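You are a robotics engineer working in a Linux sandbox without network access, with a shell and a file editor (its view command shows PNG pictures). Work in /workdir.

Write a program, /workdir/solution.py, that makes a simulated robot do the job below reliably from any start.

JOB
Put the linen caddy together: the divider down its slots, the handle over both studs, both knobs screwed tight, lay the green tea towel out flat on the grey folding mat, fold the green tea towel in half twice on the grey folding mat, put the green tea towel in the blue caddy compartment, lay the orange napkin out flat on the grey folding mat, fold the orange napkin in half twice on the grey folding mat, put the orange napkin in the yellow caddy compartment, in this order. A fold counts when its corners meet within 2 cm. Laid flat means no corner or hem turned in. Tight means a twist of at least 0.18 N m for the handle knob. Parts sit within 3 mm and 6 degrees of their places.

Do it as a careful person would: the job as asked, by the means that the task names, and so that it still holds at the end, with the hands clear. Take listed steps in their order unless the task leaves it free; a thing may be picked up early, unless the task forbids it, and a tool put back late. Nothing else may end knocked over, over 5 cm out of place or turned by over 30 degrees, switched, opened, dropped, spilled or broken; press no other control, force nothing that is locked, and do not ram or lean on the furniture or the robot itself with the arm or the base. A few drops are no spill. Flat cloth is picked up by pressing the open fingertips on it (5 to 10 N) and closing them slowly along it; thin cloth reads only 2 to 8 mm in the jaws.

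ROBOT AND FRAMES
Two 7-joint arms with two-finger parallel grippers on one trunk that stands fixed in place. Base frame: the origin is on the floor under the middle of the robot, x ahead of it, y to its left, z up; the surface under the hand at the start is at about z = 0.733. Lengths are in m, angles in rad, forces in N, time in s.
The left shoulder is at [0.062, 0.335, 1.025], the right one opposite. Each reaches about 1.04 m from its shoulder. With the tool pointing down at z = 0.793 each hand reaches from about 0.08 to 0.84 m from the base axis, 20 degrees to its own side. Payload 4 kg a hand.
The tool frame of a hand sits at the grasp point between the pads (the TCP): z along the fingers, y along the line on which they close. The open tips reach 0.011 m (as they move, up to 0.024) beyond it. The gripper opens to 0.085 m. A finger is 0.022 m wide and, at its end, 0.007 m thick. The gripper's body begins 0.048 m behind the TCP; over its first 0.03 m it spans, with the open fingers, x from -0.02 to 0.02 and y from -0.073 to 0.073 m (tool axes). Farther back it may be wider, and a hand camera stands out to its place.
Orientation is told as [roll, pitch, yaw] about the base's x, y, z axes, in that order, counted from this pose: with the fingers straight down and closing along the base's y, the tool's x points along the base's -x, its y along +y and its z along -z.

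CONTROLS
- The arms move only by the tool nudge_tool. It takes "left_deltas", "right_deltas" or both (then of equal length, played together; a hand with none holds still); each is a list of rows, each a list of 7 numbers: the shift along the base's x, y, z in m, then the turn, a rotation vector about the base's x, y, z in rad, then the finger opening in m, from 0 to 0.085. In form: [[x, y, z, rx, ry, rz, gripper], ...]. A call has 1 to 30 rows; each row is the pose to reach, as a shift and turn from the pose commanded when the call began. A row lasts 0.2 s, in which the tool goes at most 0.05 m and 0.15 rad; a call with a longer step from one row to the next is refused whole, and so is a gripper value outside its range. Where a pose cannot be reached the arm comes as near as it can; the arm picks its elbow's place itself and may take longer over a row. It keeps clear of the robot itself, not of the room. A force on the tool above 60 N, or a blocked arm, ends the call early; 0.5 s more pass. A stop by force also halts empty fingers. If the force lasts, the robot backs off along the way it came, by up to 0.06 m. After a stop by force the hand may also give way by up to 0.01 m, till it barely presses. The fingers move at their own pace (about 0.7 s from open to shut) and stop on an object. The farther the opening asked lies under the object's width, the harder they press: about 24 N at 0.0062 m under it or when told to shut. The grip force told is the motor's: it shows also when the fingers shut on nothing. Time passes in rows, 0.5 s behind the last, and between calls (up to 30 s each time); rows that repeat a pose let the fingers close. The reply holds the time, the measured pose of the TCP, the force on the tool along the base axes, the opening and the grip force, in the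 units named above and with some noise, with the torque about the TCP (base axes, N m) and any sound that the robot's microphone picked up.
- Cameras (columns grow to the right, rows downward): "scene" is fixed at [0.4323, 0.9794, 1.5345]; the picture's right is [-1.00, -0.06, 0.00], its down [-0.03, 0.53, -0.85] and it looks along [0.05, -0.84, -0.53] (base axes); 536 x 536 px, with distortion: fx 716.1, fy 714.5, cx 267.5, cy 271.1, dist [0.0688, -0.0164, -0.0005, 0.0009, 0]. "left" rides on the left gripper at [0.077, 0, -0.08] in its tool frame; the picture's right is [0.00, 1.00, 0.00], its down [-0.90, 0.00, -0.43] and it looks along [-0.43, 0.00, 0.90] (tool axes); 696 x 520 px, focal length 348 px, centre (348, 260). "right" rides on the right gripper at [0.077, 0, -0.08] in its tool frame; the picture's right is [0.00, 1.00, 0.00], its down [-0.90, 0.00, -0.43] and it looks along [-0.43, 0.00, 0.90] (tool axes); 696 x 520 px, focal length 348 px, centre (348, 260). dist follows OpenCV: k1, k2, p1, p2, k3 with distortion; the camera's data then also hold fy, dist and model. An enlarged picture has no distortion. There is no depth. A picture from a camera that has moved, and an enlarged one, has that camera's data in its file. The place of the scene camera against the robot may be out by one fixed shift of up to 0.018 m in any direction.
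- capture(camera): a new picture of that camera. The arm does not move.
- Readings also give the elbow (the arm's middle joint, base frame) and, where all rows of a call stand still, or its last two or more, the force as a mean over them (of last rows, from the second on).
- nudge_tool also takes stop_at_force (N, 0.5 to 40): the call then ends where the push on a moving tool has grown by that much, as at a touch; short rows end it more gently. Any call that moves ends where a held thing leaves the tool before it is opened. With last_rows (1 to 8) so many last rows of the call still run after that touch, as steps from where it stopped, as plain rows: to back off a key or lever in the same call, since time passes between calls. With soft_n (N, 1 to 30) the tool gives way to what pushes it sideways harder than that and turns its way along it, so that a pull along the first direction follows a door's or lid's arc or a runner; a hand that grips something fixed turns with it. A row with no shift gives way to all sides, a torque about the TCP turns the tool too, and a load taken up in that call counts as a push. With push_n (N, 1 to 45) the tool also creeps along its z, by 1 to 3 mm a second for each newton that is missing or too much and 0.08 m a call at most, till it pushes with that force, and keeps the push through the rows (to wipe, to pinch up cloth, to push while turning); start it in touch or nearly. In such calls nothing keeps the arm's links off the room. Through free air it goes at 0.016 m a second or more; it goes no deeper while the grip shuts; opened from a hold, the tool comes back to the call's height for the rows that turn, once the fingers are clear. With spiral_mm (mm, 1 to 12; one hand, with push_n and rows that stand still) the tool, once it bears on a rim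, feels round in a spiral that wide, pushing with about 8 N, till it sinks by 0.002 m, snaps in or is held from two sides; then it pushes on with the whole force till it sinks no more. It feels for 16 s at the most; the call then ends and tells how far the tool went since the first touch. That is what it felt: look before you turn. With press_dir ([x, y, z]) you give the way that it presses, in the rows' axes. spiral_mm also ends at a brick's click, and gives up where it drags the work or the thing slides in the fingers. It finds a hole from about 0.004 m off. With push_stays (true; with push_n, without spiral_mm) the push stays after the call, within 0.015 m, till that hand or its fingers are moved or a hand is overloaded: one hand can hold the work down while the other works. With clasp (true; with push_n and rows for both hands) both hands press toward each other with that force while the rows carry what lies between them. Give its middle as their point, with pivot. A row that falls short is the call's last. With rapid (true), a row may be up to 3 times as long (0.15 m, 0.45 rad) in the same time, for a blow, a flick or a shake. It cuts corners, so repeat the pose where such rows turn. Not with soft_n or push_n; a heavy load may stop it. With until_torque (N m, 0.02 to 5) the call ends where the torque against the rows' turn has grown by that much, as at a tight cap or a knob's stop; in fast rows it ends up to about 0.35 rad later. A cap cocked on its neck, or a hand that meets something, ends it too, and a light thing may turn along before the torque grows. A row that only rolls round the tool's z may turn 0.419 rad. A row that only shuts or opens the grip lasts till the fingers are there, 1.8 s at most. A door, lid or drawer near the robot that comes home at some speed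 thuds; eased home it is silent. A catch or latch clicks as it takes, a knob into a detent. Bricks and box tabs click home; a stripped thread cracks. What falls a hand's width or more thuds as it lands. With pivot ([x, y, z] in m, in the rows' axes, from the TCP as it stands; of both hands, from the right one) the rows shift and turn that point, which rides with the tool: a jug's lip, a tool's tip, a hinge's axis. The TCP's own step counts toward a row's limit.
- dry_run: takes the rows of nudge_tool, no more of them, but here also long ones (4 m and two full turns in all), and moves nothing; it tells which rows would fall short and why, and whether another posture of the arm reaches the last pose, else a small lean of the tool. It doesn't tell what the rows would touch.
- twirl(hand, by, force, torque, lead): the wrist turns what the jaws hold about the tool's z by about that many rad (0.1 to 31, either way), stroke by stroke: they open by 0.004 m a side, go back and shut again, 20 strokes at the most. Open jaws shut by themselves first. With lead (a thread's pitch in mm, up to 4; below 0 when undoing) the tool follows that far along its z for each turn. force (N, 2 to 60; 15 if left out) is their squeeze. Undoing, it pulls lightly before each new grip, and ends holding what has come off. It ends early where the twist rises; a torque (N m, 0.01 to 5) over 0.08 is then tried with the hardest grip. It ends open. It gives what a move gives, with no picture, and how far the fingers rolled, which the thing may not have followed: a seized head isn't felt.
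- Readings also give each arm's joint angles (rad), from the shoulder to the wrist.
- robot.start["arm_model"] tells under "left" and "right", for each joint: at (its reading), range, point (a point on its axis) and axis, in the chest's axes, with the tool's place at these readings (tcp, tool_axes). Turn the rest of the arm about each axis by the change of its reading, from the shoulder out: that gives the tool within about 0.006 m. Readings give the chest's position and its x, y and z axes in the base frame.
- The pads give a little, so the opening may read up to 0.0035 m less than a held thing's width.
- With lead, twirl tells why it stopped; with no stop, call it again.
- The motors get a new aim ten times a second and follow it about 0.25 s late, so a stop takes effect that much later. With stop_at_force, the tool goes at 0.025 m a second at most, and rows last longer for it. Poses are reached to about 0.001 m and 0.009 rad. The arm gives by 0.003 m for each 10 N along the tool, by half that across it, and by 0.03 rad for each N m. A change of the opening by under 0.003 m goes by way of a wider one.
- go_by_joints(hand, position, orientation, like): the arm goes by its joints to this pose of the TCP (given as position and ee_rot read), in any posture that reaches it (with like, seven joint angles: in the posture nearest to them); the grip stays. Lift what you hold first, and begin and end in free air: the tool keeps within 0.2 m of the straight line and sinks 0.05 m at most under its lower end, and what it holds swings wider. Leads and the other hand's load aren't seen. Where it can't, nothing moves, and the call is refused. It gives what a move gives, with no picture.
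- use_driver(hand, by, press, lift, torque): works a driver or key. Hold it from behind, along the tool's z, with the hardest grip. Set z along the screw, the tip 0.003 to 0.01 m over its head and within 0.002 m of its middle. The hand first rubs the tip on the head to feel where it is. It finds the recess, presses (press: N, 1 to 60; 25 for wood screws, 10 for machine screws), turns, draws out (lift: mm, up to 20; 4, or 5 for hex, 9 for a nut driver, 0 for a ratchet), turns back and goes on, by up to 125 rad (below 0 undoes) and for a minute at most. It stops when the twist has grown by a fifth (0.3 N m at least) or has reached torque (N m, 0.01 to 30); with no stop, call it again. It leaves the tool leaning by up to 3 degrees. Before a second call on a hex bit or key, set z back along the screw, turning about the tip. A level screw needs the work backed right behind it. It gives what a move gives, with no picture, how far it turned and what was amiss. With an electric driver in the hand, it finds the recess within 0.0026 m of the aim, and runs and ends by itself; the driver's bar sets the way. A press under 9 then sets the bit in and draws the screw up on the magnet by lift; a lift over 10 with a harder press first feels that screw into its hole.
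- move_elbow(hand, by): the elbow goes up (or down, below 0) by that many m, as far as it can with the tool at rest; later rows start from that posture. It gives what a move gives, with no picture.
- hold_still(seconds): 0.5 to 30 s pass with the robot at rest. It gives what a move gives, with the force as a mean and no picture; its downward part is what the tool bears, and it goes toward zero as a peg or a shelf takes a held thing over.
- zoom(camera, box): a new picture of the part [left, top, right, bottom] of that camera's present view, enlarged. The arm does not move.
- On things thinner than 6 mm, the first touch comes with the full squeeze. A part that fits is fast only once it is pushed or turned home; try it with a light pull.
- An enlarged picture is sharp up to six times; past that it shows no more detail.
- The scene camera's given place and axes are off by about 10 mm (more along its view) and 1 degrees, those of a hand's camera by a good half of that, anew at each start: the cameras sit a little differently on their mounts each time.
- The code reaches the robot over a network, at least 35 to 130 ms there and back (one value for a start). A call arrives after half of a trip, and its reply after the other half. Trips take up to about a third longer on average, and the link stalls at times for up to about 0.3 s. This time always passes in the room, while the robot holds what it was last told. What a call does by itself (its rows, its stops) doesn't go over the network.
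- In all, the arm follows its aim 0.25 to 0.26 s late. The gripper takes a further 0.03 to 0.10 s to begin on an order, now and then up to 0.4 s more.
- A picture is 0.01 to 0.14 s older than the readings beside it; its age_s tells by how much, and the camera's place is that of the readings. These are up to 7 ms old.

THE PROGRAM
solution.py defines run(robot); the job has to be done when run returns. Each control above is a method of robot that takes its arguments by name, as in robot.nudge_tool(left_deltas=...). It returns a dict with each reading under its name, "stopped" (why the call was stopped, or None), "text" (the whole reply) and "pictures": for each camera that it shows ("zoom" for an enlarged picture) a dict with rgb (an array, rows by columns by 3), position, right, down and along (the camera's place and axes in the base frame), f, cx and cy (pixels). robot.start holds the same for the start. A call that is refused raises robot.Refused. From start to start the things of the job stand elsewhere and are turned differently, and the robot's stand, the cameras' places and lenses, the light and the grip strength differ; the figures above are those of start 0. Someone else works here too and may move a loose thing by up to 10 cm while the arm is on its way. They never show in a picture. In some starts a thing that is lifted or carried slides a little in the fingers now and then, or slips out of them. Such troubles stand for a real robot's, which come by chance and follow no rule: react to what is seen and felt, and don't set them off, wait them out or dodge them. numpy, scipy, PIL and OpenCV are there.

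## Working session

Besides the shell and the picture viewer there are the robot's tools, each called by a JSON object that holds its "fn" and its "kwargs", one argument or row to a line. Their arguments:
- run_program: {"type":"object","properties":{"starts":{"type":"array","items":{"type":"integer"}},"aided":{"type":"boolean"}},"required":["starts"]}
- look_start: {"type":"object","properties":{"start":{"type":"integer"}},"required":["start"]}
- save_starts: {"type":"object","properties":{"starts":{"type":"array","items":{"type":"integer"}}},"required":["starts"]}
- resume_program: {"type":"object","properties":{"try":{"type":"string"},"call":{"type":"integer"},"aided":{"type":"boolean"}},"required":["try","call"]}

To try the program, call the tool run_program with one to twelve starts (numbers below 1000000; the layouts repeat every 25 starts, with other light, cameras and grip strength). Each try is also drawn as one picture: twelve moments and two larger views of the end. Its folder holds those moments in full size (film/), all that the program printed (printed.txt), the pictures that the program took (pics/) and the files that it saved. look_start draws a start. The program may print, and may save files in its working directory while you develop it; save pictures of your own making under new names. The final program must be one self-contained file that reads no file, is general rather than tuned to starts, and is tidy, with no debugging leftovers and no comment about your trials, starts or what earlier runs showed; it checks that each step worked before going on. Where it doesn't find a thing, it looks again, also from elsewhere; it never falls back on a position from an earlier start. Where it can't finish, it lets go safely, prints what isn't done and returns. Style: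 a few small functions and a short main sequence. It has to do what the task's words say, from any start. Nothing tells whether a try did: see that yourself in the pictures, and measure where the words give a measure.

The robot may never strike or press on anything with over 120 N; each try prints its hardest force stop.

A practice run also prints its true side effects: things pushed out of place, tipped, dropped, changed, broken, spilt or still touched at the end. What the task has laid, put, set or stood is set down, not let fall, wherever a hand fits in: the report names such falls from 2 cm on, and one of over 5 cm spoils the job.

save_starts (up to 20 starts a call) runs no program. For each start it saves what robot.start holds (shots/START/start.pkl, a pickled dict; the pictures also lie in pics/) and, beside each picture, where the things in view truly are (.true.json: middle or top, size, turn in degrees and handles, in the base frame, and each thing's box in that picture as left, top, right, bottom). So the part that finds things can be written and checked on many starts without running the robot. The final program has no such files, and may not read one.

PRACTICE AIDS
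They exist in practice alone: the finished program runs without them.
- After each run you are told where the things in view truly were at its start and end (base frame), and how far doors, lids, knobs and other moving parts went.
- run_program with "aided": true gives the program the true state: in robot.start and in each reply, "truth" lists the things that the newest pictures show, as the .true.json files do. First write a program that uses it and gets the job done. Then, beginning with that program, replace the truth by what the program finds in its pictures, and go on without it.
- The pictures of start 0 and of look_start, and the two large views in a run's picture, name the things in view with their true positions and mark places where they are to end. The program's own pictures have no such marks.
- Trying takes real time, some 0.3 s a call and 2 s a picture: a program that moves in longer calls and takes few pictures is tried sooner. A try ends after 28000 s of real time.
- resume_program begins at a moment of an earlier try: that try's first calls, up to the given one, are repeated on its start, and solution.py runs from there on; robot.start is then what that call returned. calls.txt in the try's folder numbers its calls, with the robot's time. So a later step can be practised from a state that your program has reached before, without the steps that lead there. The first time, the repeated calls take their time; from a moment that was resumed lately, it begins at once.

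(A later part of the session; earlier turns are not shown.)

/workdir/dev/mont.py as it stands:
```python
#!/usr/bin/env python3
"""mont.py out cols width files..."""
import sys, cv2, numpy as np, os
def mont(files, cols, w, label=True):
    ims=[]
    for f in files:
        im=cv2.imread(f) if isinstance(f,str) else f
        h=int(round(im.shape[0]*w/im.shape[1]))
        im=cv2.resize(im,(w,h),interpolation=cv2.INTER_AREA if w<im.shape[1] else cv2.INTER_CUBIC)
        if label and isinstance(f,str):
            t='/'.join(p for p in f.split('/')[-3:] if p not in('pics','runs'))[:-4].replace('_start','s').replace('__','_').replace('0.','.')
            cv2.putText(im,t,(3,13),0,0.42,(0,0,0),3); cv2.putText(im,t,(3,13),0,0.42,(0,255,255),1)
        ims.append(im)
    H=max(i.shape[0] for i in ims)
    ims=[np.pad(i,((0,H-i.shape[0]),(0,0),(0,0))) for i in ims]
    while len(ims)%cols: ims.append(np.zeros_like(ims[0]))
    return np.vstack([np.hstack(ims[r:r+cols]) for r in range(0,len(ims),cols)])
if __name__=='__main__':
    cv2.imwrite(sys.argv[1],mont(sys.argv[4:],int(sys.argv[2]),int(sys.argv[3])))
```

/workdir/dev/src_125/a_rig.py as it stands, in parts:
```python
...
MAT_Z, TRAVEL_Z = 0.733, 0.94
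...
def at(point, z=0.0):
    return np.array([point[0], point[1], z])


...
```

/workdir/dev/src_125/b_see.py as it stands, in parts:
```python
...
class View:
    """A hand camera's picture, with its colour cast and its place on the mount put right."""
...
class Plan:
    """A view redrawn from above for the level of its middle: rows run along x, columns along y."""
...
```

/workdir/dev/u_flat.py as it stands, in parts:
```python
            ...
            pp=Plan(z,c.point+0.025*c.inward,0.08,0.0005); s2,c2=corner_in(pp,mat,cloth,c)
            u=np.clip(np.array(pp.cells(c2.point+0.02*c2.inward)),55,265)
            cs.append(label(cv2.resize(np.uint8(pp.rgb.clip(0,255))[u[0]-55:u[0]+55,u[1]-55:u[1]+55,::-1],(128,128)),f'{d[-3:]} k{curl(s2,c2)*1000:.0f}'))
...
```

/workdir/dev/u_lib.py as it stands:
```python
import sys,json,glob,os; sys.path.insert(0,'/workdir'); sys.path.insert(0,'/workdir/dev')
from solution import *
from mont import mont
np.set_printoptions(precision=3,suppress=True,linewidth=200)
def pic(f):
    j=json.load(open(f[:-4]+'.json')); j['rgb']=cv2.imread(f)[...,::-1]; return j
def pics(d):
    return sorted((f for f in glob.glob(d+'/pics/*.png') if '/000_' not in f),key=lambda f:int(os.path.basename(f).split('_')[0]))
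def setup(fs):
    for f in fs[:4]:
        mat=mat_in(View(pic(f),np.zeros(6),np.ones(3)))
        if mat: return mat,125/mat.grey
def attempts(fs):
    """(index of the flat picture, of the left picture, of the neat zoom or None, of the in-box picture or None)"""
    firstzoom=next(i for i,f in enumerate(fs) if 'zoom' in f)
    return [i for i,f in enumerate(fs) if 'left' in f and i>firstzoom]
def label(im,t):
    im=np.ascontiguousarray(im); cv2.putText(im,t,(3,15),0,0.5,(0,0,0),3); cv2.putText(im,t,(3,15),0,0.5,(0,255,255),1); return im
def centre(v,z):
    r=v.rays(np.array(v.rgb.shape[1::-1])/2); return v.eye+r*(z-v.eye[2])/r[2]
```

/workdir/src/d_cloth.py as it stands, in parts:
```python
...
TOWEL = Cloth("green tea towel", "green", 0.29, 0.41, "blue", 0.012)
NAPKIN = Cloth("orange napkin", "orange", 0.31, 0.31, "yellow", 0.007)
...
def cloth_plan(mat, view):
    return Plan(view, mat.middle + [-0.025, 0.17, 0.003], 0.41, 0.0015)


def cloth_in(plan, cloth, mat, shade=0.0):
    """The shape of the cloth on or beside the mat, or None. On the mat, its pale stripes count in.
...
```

View /workdir/view/b.png

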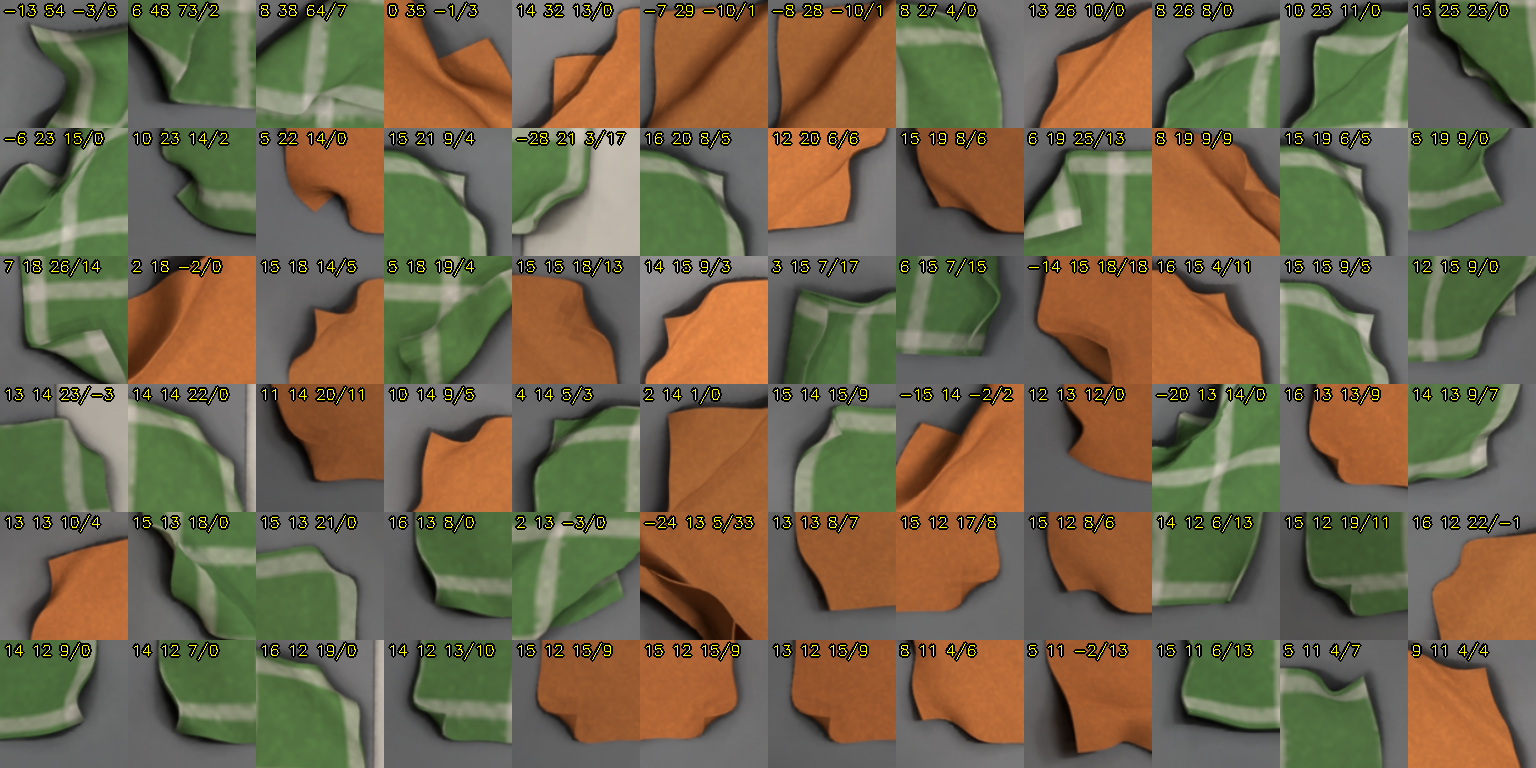

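```bash
cd /workdir && sed -i "s/^            u=np.clip(np.array(pp.cells/            if spread(s2,c2)>0.01: print(d[-3:],cloth.colour,'k%.0f S%.1f'%(curl(s2,c2)*1000,spread(s2,c2)*1000))\n&/" dev/u_flat.py && python dev/u_flat.py 125; cat src/c_caddy.py
```

```text
203 green k19 S10.7
207 orange k11 S11.4
211 green k12 S15.3


# ---------------------------------------------------------------- finding the things on the table

Mat, MAT_SIZE = namedtuple("Mat", "low middle high grey"), np.array([0.56, 0.45, 0])
FLOOR_Z, STUD_Z, STUD_SPAN, SLOT_FROM_END = 0.736, 0.868, 0.234, 0.254
LEAST_TURN = 25  # rad that a knob must have run down its stud before a stiff twist means that it is tight
# Colour, size, the level of its outline on the mat, and the TCP's height to take it, once it has entered and when seated.
Part = namedtuple("Part", "name colour length width height top take_z enter_z seat_z")
DIVIDER = Part("divider", "red", 0.212, 0.015, 0.056, 0.789, 0.782, 0.893, 0.785)
HANDLE = Part("handle", "mint", 0.264, 0.026, 0.016, 0.749, 0.758, 0.9, 0.875)
KNOB = Part("knob", None, 0.03, 0.03, 0.023, 0.748, 0.760, 0.903, 0.8985)
PROBES = sorted(((along, across) for along in range(-3, 4) for across in (-1, 0, 1)), key=lambda p: np.hypot(*p))
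OVERVIEWS = ((0.44, -0.3, 0.45), (0.6, -0.3, 0.45), (0.55, -0.5, 1.57), (0.52, -0.28, 3.14), (0.55, -0.25, 4.71))  # x, y, yaw


def search(rig, name, find):
    """What find makes of the first overview in which it finds anything."""
    for *point, yaw in OVERVIEWS:
        found = find(rig.look(RIGHT, at(point, MAT_Z), 0.55, yaw))
        if found is not None:
            return found
    raise Failed(f"the {name} is nowhere to be seen")


def table_plan(view, z):
    return Plan(view, np.array([0.55, -0.3, z]), 0.55, 0.002)


def mat_in(view):
    """The mat: the largest even grey patch. Its colour comes with it."""
    plan = table_plan(view, MAT_Z)
    shade = np.log(plan.rgb + 1)
    dull = plan.seen & (np.ptp(shade, axis=2) < 0.2)
    dull[:, :200] = dull[:, 400:] = dull[:200] = dull[350:] = False
    grey = np.median(plan.rgb[dull], axis=0)
    shade = cv2.blur(shade - np.log(grey + 1), (3, 3))
    even = opened((np.ptp(shade, axis=2) < 0.07) & (np.abs(shade[..., 1] + 0.1) < 0.35), 6)
    for outline in plan.outlines(even)[:1]:
        low, high = np.percentile(outline, [3, 97], axis=0)
        middle = at([low[0] + MAT_SIZE[0] / 2, (low[1] + high[1]) / 2], MAT_Z)  # the far edge may lie in shadow
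        border = (plan.seen & ~even)[plan.cells(middle - 0.29 * AHEAD + np.outer(np.linspace(-0.2, 0.2), ASIDE))]
        if between(high - low - MAT_SIZE, [-0.11, -0.02, 0], [0.03, 0.02, 0]) and border.mean() > 0.5:
            return Mat(middle - MAT_SIZE / 2, middle, middle + MAT_SIZE / 2, grey)
    return None


def floor_in(view, colour):
    plan = table_plan(view, FLOOR_Z)
    boxes = [Box(o) for o in plan.outlines(opened(coloured(plan.rgb, colour), 2))[:1]]
    return boxes[0] if boxes and boxes[0].width > 0.1 else None


def slot_in(view):
    """The middle of the strip between the caddy's two floors and the way along it."""
    blue, yellow = floor_in(view, "blue"), floor_in(view, "yellow")
    if blue is None or yellow is None:
        return None
    ways = [toward(heading(blue.along) + quarter * np.pi / 2) for quarter in range(4)]
    quarter = np.argmax(np.dot(ways, yellow.middle - blue.middle))
    end = blue.middle - ways[quarter] * (blue.width if quarter % 2 else blue.length) / 2
    return end + ways[quarter] * SLOT_FROM_END, np.cross(UP, ways[quarter])


def find_stud(rig, near):
    near = at(near, STUD_Z)
    for height in (0.16, 0.15, 0.19):
        found = spot(rig.look(RIGHT, near, height, 0.5 * np.pi, 0), near, 0.0032, 0.02, by_colour=True)
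        if found is not None and apart(found, near) < 0.005:
            return found
        near = near if found is None else found
    raise Failed("a stud is not to be seen")


def stud_places(rig):
    middle = search(rig, "caddy", slot_in)[0]
    slot = slot_in(rig.look(RIGHT, middle, 0.38, 0.5 * np.pi, 0.17))
    if slot is None:
        raise Failed("the caddy is not where it was seen")
    return [slot[0] + slot[1] * STUD_SPAN * end for end in (-0.5, 0.5)]


def part_in(plan, part, mat, near):
    """The box of the part on the mat or in the caddy that is nearest to a point, or None."""
    if part.colour:
        mask = closed(coloured(plan.rgb, part.colour), 2)
    else:
        value = plan.rgb.max(axis=2)
        around = cv2.medianBlur(np.uint8(np.where(plan.seen, value, 125).clip(0, 255)), int(0.06 / plan.step) * 2 + 1)
        mask = plan.seen & (value < 0.55 * around) & (np.ptp(plan.rgb, axis=2) < 0.25 * value + 6)
        mask = binary_fill_holes(closed(mask, round(0.008 / plan.step)))
    boxes = [Box(o) for o in plan.outlines(opened(mask, round(0.004 / plan.step)))]
    boxes = [b for b in boxes if 0.7 < b.length / part.length < 2.1 and b.width / b.length > 0.62 * part.width / part.length
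             and between(b.middle, mat.low - [0.01, 0.235, 0], mat.high + [0.01, 0.1, 0])]
    return min(boxes, key=lambda b: apart(b.middle, near), default=None)


def holes_in(view, box, within=0.015):
    return [spot(view, box.middle + box.along * STUD_SPAN * end, 0.0045, within) for end in (-0.5, 0.5)]


def find_part(rig, mat, part):
    return search(rig, part.name, lambda view: part_in(table_plan(view, part.top), part, mat, mat.middle))


def close_look(rig, mat, part, near, along=AHEAD):
    """A view, its plan and the part's box, from right over the part."""
    for _ in range(4):
        yaw = 0.5 * np.pi if part is KNOB else wrist_yaw(RIGHT, near, heading(along), 1.5 * np.pi)
        view = rig.look(RIGHT, near, 0.27, yaw, 0 if part is KNOB else 0.38)
        plan = Plan(view, near, 0.3)
        box = part_in(plan, part, mat, near)
        if box and apart(near, box.middle) < 0.015:
            return view, plan, box
        box = box or find_part(rig, mat, part)
        if part is KNOB and apart(near, box.middle) < 0.01 and spot(view, near, 0.0035, 0.01) is not None:
            return view, plan, box  # upside down, it shines as grey as the mat and shows only its hole
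        near, along = box.middle, box.along
    raise Failed(f"the {part.name} is not to be seen from close by")


def calibrate(rig, mat, hand):
    """Finds how the hand's camera sits on its mount from the handle's holes, seen from all round."""
    box = find_part(rig, mat, HANDLE)
    marks = np.array([box.middle + box.along * STUD_SPAN * end for end in (-0.5, 0.5)])
    rig.park(OTHER[hand])
    aim = min(marks, key=lambda m: apart(m, SHOULDER[hand] + 0.3 * AHEAD)) * 0.4 + box.middle * 0.6
    views, sightings = [], []
    for turn, height in ((0.5, 0.38), (1.7, 0.27), (2.9, 0.4), (4.1, 0.27), (5.3, 0.35)):
        views.append(rig.look(hand, aim, height, heading(aim - SHOULDER[hand]) + turn))
        sightings += [(len(views) - 1, m, views[-1].pixels(p)) for m, p in enumerate(holes_in(views[-1], box, 0.035))
                      if p is not None]
    rig.park(LEFT)
    mount, miss = fit_mount(views, sightings, marks) if len(sightings) > 5 else (None, np.inf)
    if miss > 0.7:
        raise Failed("the handle's holes were not seen well from all round")
    plans = [Plan(view, mat.middle, 0.2, 0.005) for view in views]
    grey = np.median(np.vstack([plan.rgb[plan.seen] for plan in plans]), axis=0)
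    rig.mount[hand], rig.gains[hand] = mount, rig.gains[hand] * 125 / grey


# ---------------------------------------------------------------- picking up a part that has fallen

def free_spot(rig, mat):
    """A place that both hands reach, with bare mat round it for a part that points ahead."""
    plan = Plan(rig.look(RIGHT, mat.middle - 0.1 * AHEAD, 0.55, 0.45), mat.middle, 0.3, 0.005)
    taken = np.abs(np.log((plan.rgb + 1) / 125)).max(axis=2) > 0.4
    taken |= coloured(plan.rgb, HANDLE.colour) | ~between(plan.grid, mat.low, mat.high)
    cost = 20 * cv2.blur(np.float32(taken), (21, 59)) + apart(plan.grid, [0.47, mat.middle[1] + 0.05])
    return plan.grid.reshape(-1, 3)[np.argmin(cost + 20 * (apart(plan.grid, SHOULDER[LEFT]) > 0.73))]


def caddy_frame(studs, part):
    """Points along the caddy's rim and posts, and along the handle if that comes before this part."""
    far, near = (at(stud, 0.765) for stud in studs)
    ahead = np.cross(unit(near - far), UP)
    way = [far + 0.105 * UP, far, far - 0.26 * ahead, near - 0.26 * ahead, near + 0.22 * ahead, far + 0.22 * ahead, far]
    edges = [*zip(way, way[1:]), (near, near + 0.105 * UP), (far + 0.095 * UP, near + 0.095 * UP)]
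    return np.vstack([np.linspace(*edge) for edge in edges[:7 + (part is KNOB)]])


def roomiest(mat, frame, points, yaws, opening):
    """Of the poses with the fingertips astride one of the points, the one with most room round it, and that room."""
    def room_at(p):
        balls = np.vstack([hull_of(p), hull_of(p)[-2:] + np.outer([1, -1], axes_of(p)[:, 1]) * (opening / 2 - 0.02)])
        free = np.minimum(cdist(balls, frame).min(axis=1) - 0.014, mat.high[0] + 0.02 - balls[:, 0])
        return min(*(free - np.r_[HULL[:-2, 3], [0.005] * 4]), 0.012) - 0.008 * np.hypot(*p[4:])
    poses = [reaching(RIGHT, point + 0.011 * abs(lean) * UP, wrist_yaw(RIGHT, point, yaw, yaw % (2 * np.pi)),
                      lean * toward(yaw), offset=tip_reach(opening) * UP)
             for point, yaw, lean in product(points, yaws, np.linspace(-0.5, 0.5, 11))]
    return max(((room_at(p), p) for p in poses), key=lambda option: option[0])


def fetch(rig, mat, part, box, studs):
    """Grips a part as it lies and lifts it out. One that lies too close to a wall is only drawn away from that."""
    frame, opening = caddy_frame(studs, part), min(box.width + 0.022, OPEN)
    points = box.middle + np.outer([0] if part is KNOB else [0, 0.035, -0.035], box.along)
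    yaws = heading(box.along) + np.arange(0, 6, np.pi / (6 if part is KNOB else 1))
    room_left, grip = roomiest(mat, frame, points - UP * min(0.03, box.middle[2] - 0.738), yaws, opening)
    if room_left > 0:
        rig.travel({RIGHT: drawn_back(grip, 0.15)}, opening, 0.96)
        rig.move({RIGHT: grip}, stop_at_force=5)
        rig.fingers([RIGHT], 0)
        if rig.width(RIGHT) > 0.012 and rig.move({RIGHT: drawn_back(grip, 0.15)}, stop_at_force=5):
            return
        rig.release([RIGHT], opening, 0.15)
    press = roomiest(mat, frame, points, yaws, 0)[1]
    rig.travel({RIGHT: drawn_back(press, 0.15)}, 0.001, 0.96)
    rig.move({RIGHT: drawn_back(press, -0.03)}, stop_at_force=2)
    away = at(np.mean(studs, axis=0) - box.middle)
    away -= 0.12 * np.sign(away[0]) * AHEAD if part is KNOB else box.along * (away @ box.along)
    rig.drag(RIGHT, 0.035 * (ASIDE if box.middle[1] > studs[1][1] else unit(away)))
    rig.release([RIGHT], opening, 0.1)
    raise Failed(f"the {part.name} lay too close to a wall")


def put_down(rig, hand, p):
    """Sets the held part down from above this pose; the height at which it bore on the mat."""
    rig.go({hand: shifted(p, 0.06 * UP)}, speed=0.1)
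    z = rig.lower(hand, MAT_Z, 10)
    rig.release([hand], min(rig.width(hand) + 0.024, OPEN))
    return z


def roll_over(rig, part, spot):
    """Stands a bar up that lies on its side: the right hand holds it out, and the left takes it by its other sides."""
    meet = at(spot, 0.81)
    right = drawn_back(pose(meet, np.pi, np.pi / 4 * ASIDE), 0.756 - MAT_Z - part.width / 2)
    left = drawn_back(pose(meet - 0.058 * AHEAD, 0, -np.pi / 4 * ASIDE), part.take_z - MAT_Z - part.height / 2)
    rig.go({RIGHT: pose(at(spot, 0.8), np.pi)})
    rig.lower(RIGHT, 0.756, 8)
    rig.fingers([RIGHT], 0)
    rig.go({RIGHT: [pose(meet, np.pi), right]}, speed=0.1)
    rig.travel({LEFT: drawn_back(left, 0.08)}, part.width + 0.03)
    rig.move({LEFT: left}, stop_at_force=8)
    rig.fingers([LEFT], 0)
    if abs(rig.width(LEFT) - part.width) > 0.005:
        rig.release([LEFT], OPEN)
        put_down(rig, RIGHT, pose(at(spot, 0.756), np.pi))
    else:
        rig.release([RIGHT], OPEN)
        rig.park(RIGHT)
        put_down(rig, LEFT, pose(at(spot - 0.058 * AHEAD, part.take_z - 0.03), 0))
    rig.park(LEFT)


def tumble(rig, box, spot):
    """Gives a knob a quarter turn end over end: it is taken leaning one way, and set down leaning the other."""
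    yaw = wrist_yaw(RIGHT, box.middle, heading(box.along) + np.pi / 2, np.pi / 2)
    grip = drawn_back(pose(at(box.middle, MAT_Z + 0.015), yaw, 0.6 * toward(yaw)), 0.016)
    rig.travel({RIGHT: drawn_back(grip, 0.04)}, 0.055)
    rig.move({RIGHT: grip}, stop_at_force=5)
    rig.fingers([RIGHT], 0)
    rig.go({RIGHT: shifted(grip, 0.05 * UP)})
    put_down(rig, RIGHT, drawn_back(pose(at(spot, MAT_Z), np.pi / 2, (0.6 - np.pi / 2) * ASIDE), 0.016))


def upright(plan, box, part):
    """Whether the part stands as it should. A knob that is upside down shows its dark hole."""
    value, reach = plan.rgb.max(axis=2), apart(plan.grid, box.middle)
    if part is KNOB:
        return box.width > 0.87 * box.length and value[reach < 0.008].min() > 0.5 * np.median(value[reach < 0.012])
    return abs(box.width - part.width) < abs(box.width - part.height)


def restore(rig, mat, part, box, studs):
    """Brings a fallen part to stand on the mat the right way up."""
    spot = free_spot(rig, mat)
    fetch(rig, mat, part, box, studs)
    here, width = rig.pose(RIGHT), rig.width(RIGHT)
    over = pose(at(spot, 0.77), np.pi, here[4:] @ toward(here[3])[:2] * toward(np.pi))
    rig.travel({RIGHT: level(over, 0.96)}, clear=0.96)
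    put_down(rig, RIGHT, over)
    if part is not KNOB and abs(width - part.height) < 0.004:
        roll_over(rig, part, spot)
    for _ in range(5 * (part is KNOB)):
        _, plan, box = close_look(rig, mat, part, at(spot, part.top))
        if upright(plan, box, part):
            return
        tumble(rig, box, spot)


# ---------------------------------------------------------------- putting the caddy together

def knob_yaw(box, post, plan):
    """The yaw that keeps the hand and its camera off the caddy's post and the fingers off dark things."""
    def room(yaw):
        x, y = -toward(yaw), toward(yaw + np.pi / 2)
        corners = box.middle + np.array([0.095 * x, -0.065 * x, 0.06 * y, -0.06 * y, 0.08 * x + 0.04 * y, 0.08 * x - 0.04 * y])
        under = plan.rgb[plan.cells(box.middle + np.outer([-0.035, 0.035], y))].min() / np.median(plan.rgb)
        return min(apart(corners, post).min(), 0.06) + 0.1 * min(under, 0.6) - 0.001 * abs(yaw - np.pi / 2)
    return max(heading(box.middle - SHOULDER[RIGHT]) + np.arange(0.4, 5.9, 0.1), key=room)


def grasp(rig, part):
    rig.fingers([RIGHT], 0)
    if abs(rig.width(RIGHT) - part.width + 0.001) > 0.003:
        rig.fingers([RIGHT], OPEN)
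        raise Failed(f"the {part.name} is not in the fingers")


def take_part(rig, mat, part, studs):
    """Picks the part up after a last look from close by. Gives the pose of the grip."""
    box = find_part(rig, mat, part)
    view, plan, box = close_look(rig, mat, part, box.middle, box.along)
    if not upright(plan, box, part) or box.middle[1] - max(abs(box.along[1]) * part.length / 2, 0.035) < mat.low[1] - 0.01:
        scale = min(max(part.length / box.length, part.width / box.width * (part is KNOB)), (view.eye[2] - KNOB.top) / (view.eye[2] - part.top))
        box.middle, box.width = view.eye + (box.middle - view.eye) * scale, box.width * scale
        restore(rig, mat, part, box, studs)
        raise Failed(f"the {part.name} had fallen")
    if part is KNOB:
        yaw = knob_yaw(box, studs[1], plan)
    else:
        holes = holes_in(view, box) if part is HANDLE else [None]
        if all(h is not None for h in holes):
            box.middle, box.along = np.mean(holes, axis=0), unit(holes[1] - holes[0])
        yaw = wrist_yaw(RIGHT, box.middle, heading(box.along), rig.pose(RIGHT)[3])
    grip = reaching(RIGHT, at(box.middle, part.take_z), yaw)
    rig.travel({RIGHT: shifted(grip, 0.045 * UP)}, part.width + 0.024)
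    rig.settle(RIGHT, shifted(grip, 0.045 * UP))
    if rig.lower(RIGHT, part.take_z, 8) > part.take_z + 0.004:
        raise Failed(f"the fingers met something on the way to the {part.name}")
    rig.settle(RIGHT, grip)
    grasp(rig, part)
    return rig.pose(RIGHT)


def feel_down(rig, start, z, force):
    """Lowers the held part to a height, trying a little to each side where it catches. True if it gets there."""
    for probe in PROBES:
        above = shifted(level(start, rig.pose(RIGHT)[2]), axes_of(start) @ np.r_[probe, -3] * [0.0013, 0.001, 0.0013])
        if any(probe):
            rig.go({RIGHT: [level(rig.pose(RIGHT), above[2]), above]}, speed=0.02)
            rig.settle(RIGHT, above)
        if rig.lower(RIGHT, z - 0.003, force, 0.008) < z:
            return True
    return False


def spiral_down(rig, start, z, force):
    """As feel_down, for a part that is held firmly enough to be pressed on."""
    for width in (3, 4):
        if rig.lower(RIGHT, z - 0.003, 2 * force) > z:
            rig.call("nudge_tool", right_deltas=[[0.0] * 7] * 2, push_n=8, spiral_mm=width)
        if rig.pose(RIGHT)[2] < z:
            return True
        rig.go({RIGHT: [level(rig.pose(RIGHT), start[2]), start]})
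    return False


def slid_by(rig, over, beside):
    """How far the knob has slid down in the fingers, from a touch on the handle."""
    rig.travel({RIGHT: shifted(over, beside + 0.02 * UP - 0.07 * AHEAD)})
    rig.travel({RIGHT: shifted(over, beside)})
    slid = rig.lower(RIGHT, 0.88, 3, 0.012) - KNOB.take_z - HANDLE.height - HANDLE.seat_z + HANDLE.take_z
    rig.go({RIGHT: shifted(over, beside + slid * UP)})
    return slid if 0.0015 < slid < 0.012 else 0


def seat_part(rig, part, grip, place, yaw, beside=None):
    """Lowers the held part into its place, or else lays it back."""
    over = pose(at(place, 0.92), yaw, grip[4:] @ toward(grip[3])[:2] * toward(yaw))
    if part is KNOB:
        slid = slid_by(rig, over, beside)
        rig.settle(RIGHT, shifted(over, slid * UP))
        seated = (spiral_down(rig, shifted(over, slid * UP), part.enter_z + slid, 1.5)
                  and feel_down(rig, rig.pose(RIGHT), part.seat_z + slid + 0.0025, 4.5))
    else:
        rig.travel({RIGHT: shifted(over, 0.01 * UP)}, clear=0.96)
        rig.settle(RIGHT, over)
        seated = feel_down(rig, over, part.enter_z, 1.5) and feel_down(rig, rig.pose(RIGHT), part.seat_z + 0.011, 4.5)
    if not seated or rig.lower(RIGHT, part.seat_z - 0.008, 6, 0.008) < part.seat_z - 0.003:
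        rig.travel({RIGHT: shifted(grip, 0.03 * UP)}, clear=0.96)
        put_down(rig, RIGHT, shifted(grip, -0.03 * UP))
        raise Failed(f"the {part.name} did not go into its place")
    rig.fingers([RIGHT], part.width + 0.02)


def press_home(rig, part, middle, along):
    """Presses on a bar to both sides of its middle, and feels whether it is right down."""
    top, yaw = MAT_Z + part.height + part.seat_z - part.take_z, rig.pose(RIGHT)[3]
    rig.go({RIGHT: level(rig.pose(RIGHT), top + TIP + 0.015)})
    rig.fingers([RIGHT], 0.001)
    proud = []
    for side in (1, -1, 1):
        above = pose(at(middle + side * along, top + TIP + 0.015), yaw)
        rig.go({RIGHT: [level(rig.pose(RIGHT), above[2]), above]})
        proud.append(rig.lower(RIGHT, top, 10, 0.012) - TIP - top)
    if max(proud[1:]) > 0.002:
        raise Failed(f"the {part.name} is not right down")


def fit_bar(rig, mat, part):
    far, near = studs = [find_stud(rig, place) for place in stud_places(rig)]
    grip = take_part(rig, mat, part, studs)
    middle = (far + near) / 2
    seat_part(rig, part, grip, middle, wrist_yaw(RIGHT, middle, heading(near - far), grip[3]))
    press_home(rig, part, middle, 0.04 * unit(near - far) * (part is HANDLE))


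def fit_knob(rig, mat, end):
    studs = stud_places(rig)
    stud = find_stud(rig, studs[end])
    seat_part(rig, KNOB, take_part(rig, mat, KNOB, studs), stud, 2.6, 0.05 * unit(studs[1 - end] - studs[end]))
    rig.settle(RIGHT, pose(at(rig.pose(RIGHT), KNOB.seat_z), 2.6))
    grasp(rig, KNOB)


def tighten(rig):
    """Screws the knob between the fingers down till it is tight. One that binds on the way is backed off."""
    turned = 0
    for _ in range(10):
        reply = rig.call("twirl", hand=RIGHT, by=31, lead=1.0, torque=0.25)
        turned += abs(reply["fingers rolled"])
        if reply["stopped"] and turned < LEAST_TURN:
            turned -= abs(rig.call("twirl", hand=RIGHT, by=-min(turned + 0.1, 6), lead=-1.0)["fingers rolled"])
        elif "torque asked" in (reply["stopped"] or ""):
            return
    raise Failed("a knob does not get tight")


def assemble(rig, mat):
    for part in (DIVIDER, HANDLE):
        retry(8, fit_bar, rig, mat, part)
    for end in (0, 1):
        retry(8, fit_knob, rig, mat, end)
        tighten(rig)
```

```bash
cd /workdir && cat > dev/u_att.py <<'E'
from u_lib import *
ims=[]
for a in sys.argv[1:]:
    r,n=a.split(':'); d=f'/workdir/runs/{r[:3]}_start{r[4:]}'
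    fs=pics(d); mat,g=setup(fs); V=lambda f:View(pic(f),np.zeros(6),g)
    i=next(i for i,f in enumerate(fs) if os.path.basename(f).startswith(n+'_'))
    for j in (i-1,i,i+1,i+2):
        v=V(fs[j]); pl=cloth_plan(mat,v); s=cloth_in(pl,TOWEL,mat) or cloth_in(pl,NAPKIN,mat)
        p=Plan(v,at(s.middle,MAT_Z+0.002),0.2,0.001)
        ims.append(label(cv2.resize(np.uint8(p.rgb.clip(0,255))[...,::-1],(200,200),interpolation=cv2.INTER_AREA),f'{d[-3:]} {os.path.basename(fs[j])[:4]}'))
cv2.imwrite('/workdir/view/a.png',mont(ims,8,200))
E
python dev/u_att.py 125_202:583 125_202:764 125_209:923 125_209:1388 125_203:1217 125_204:694
```

```text
(no output)
```

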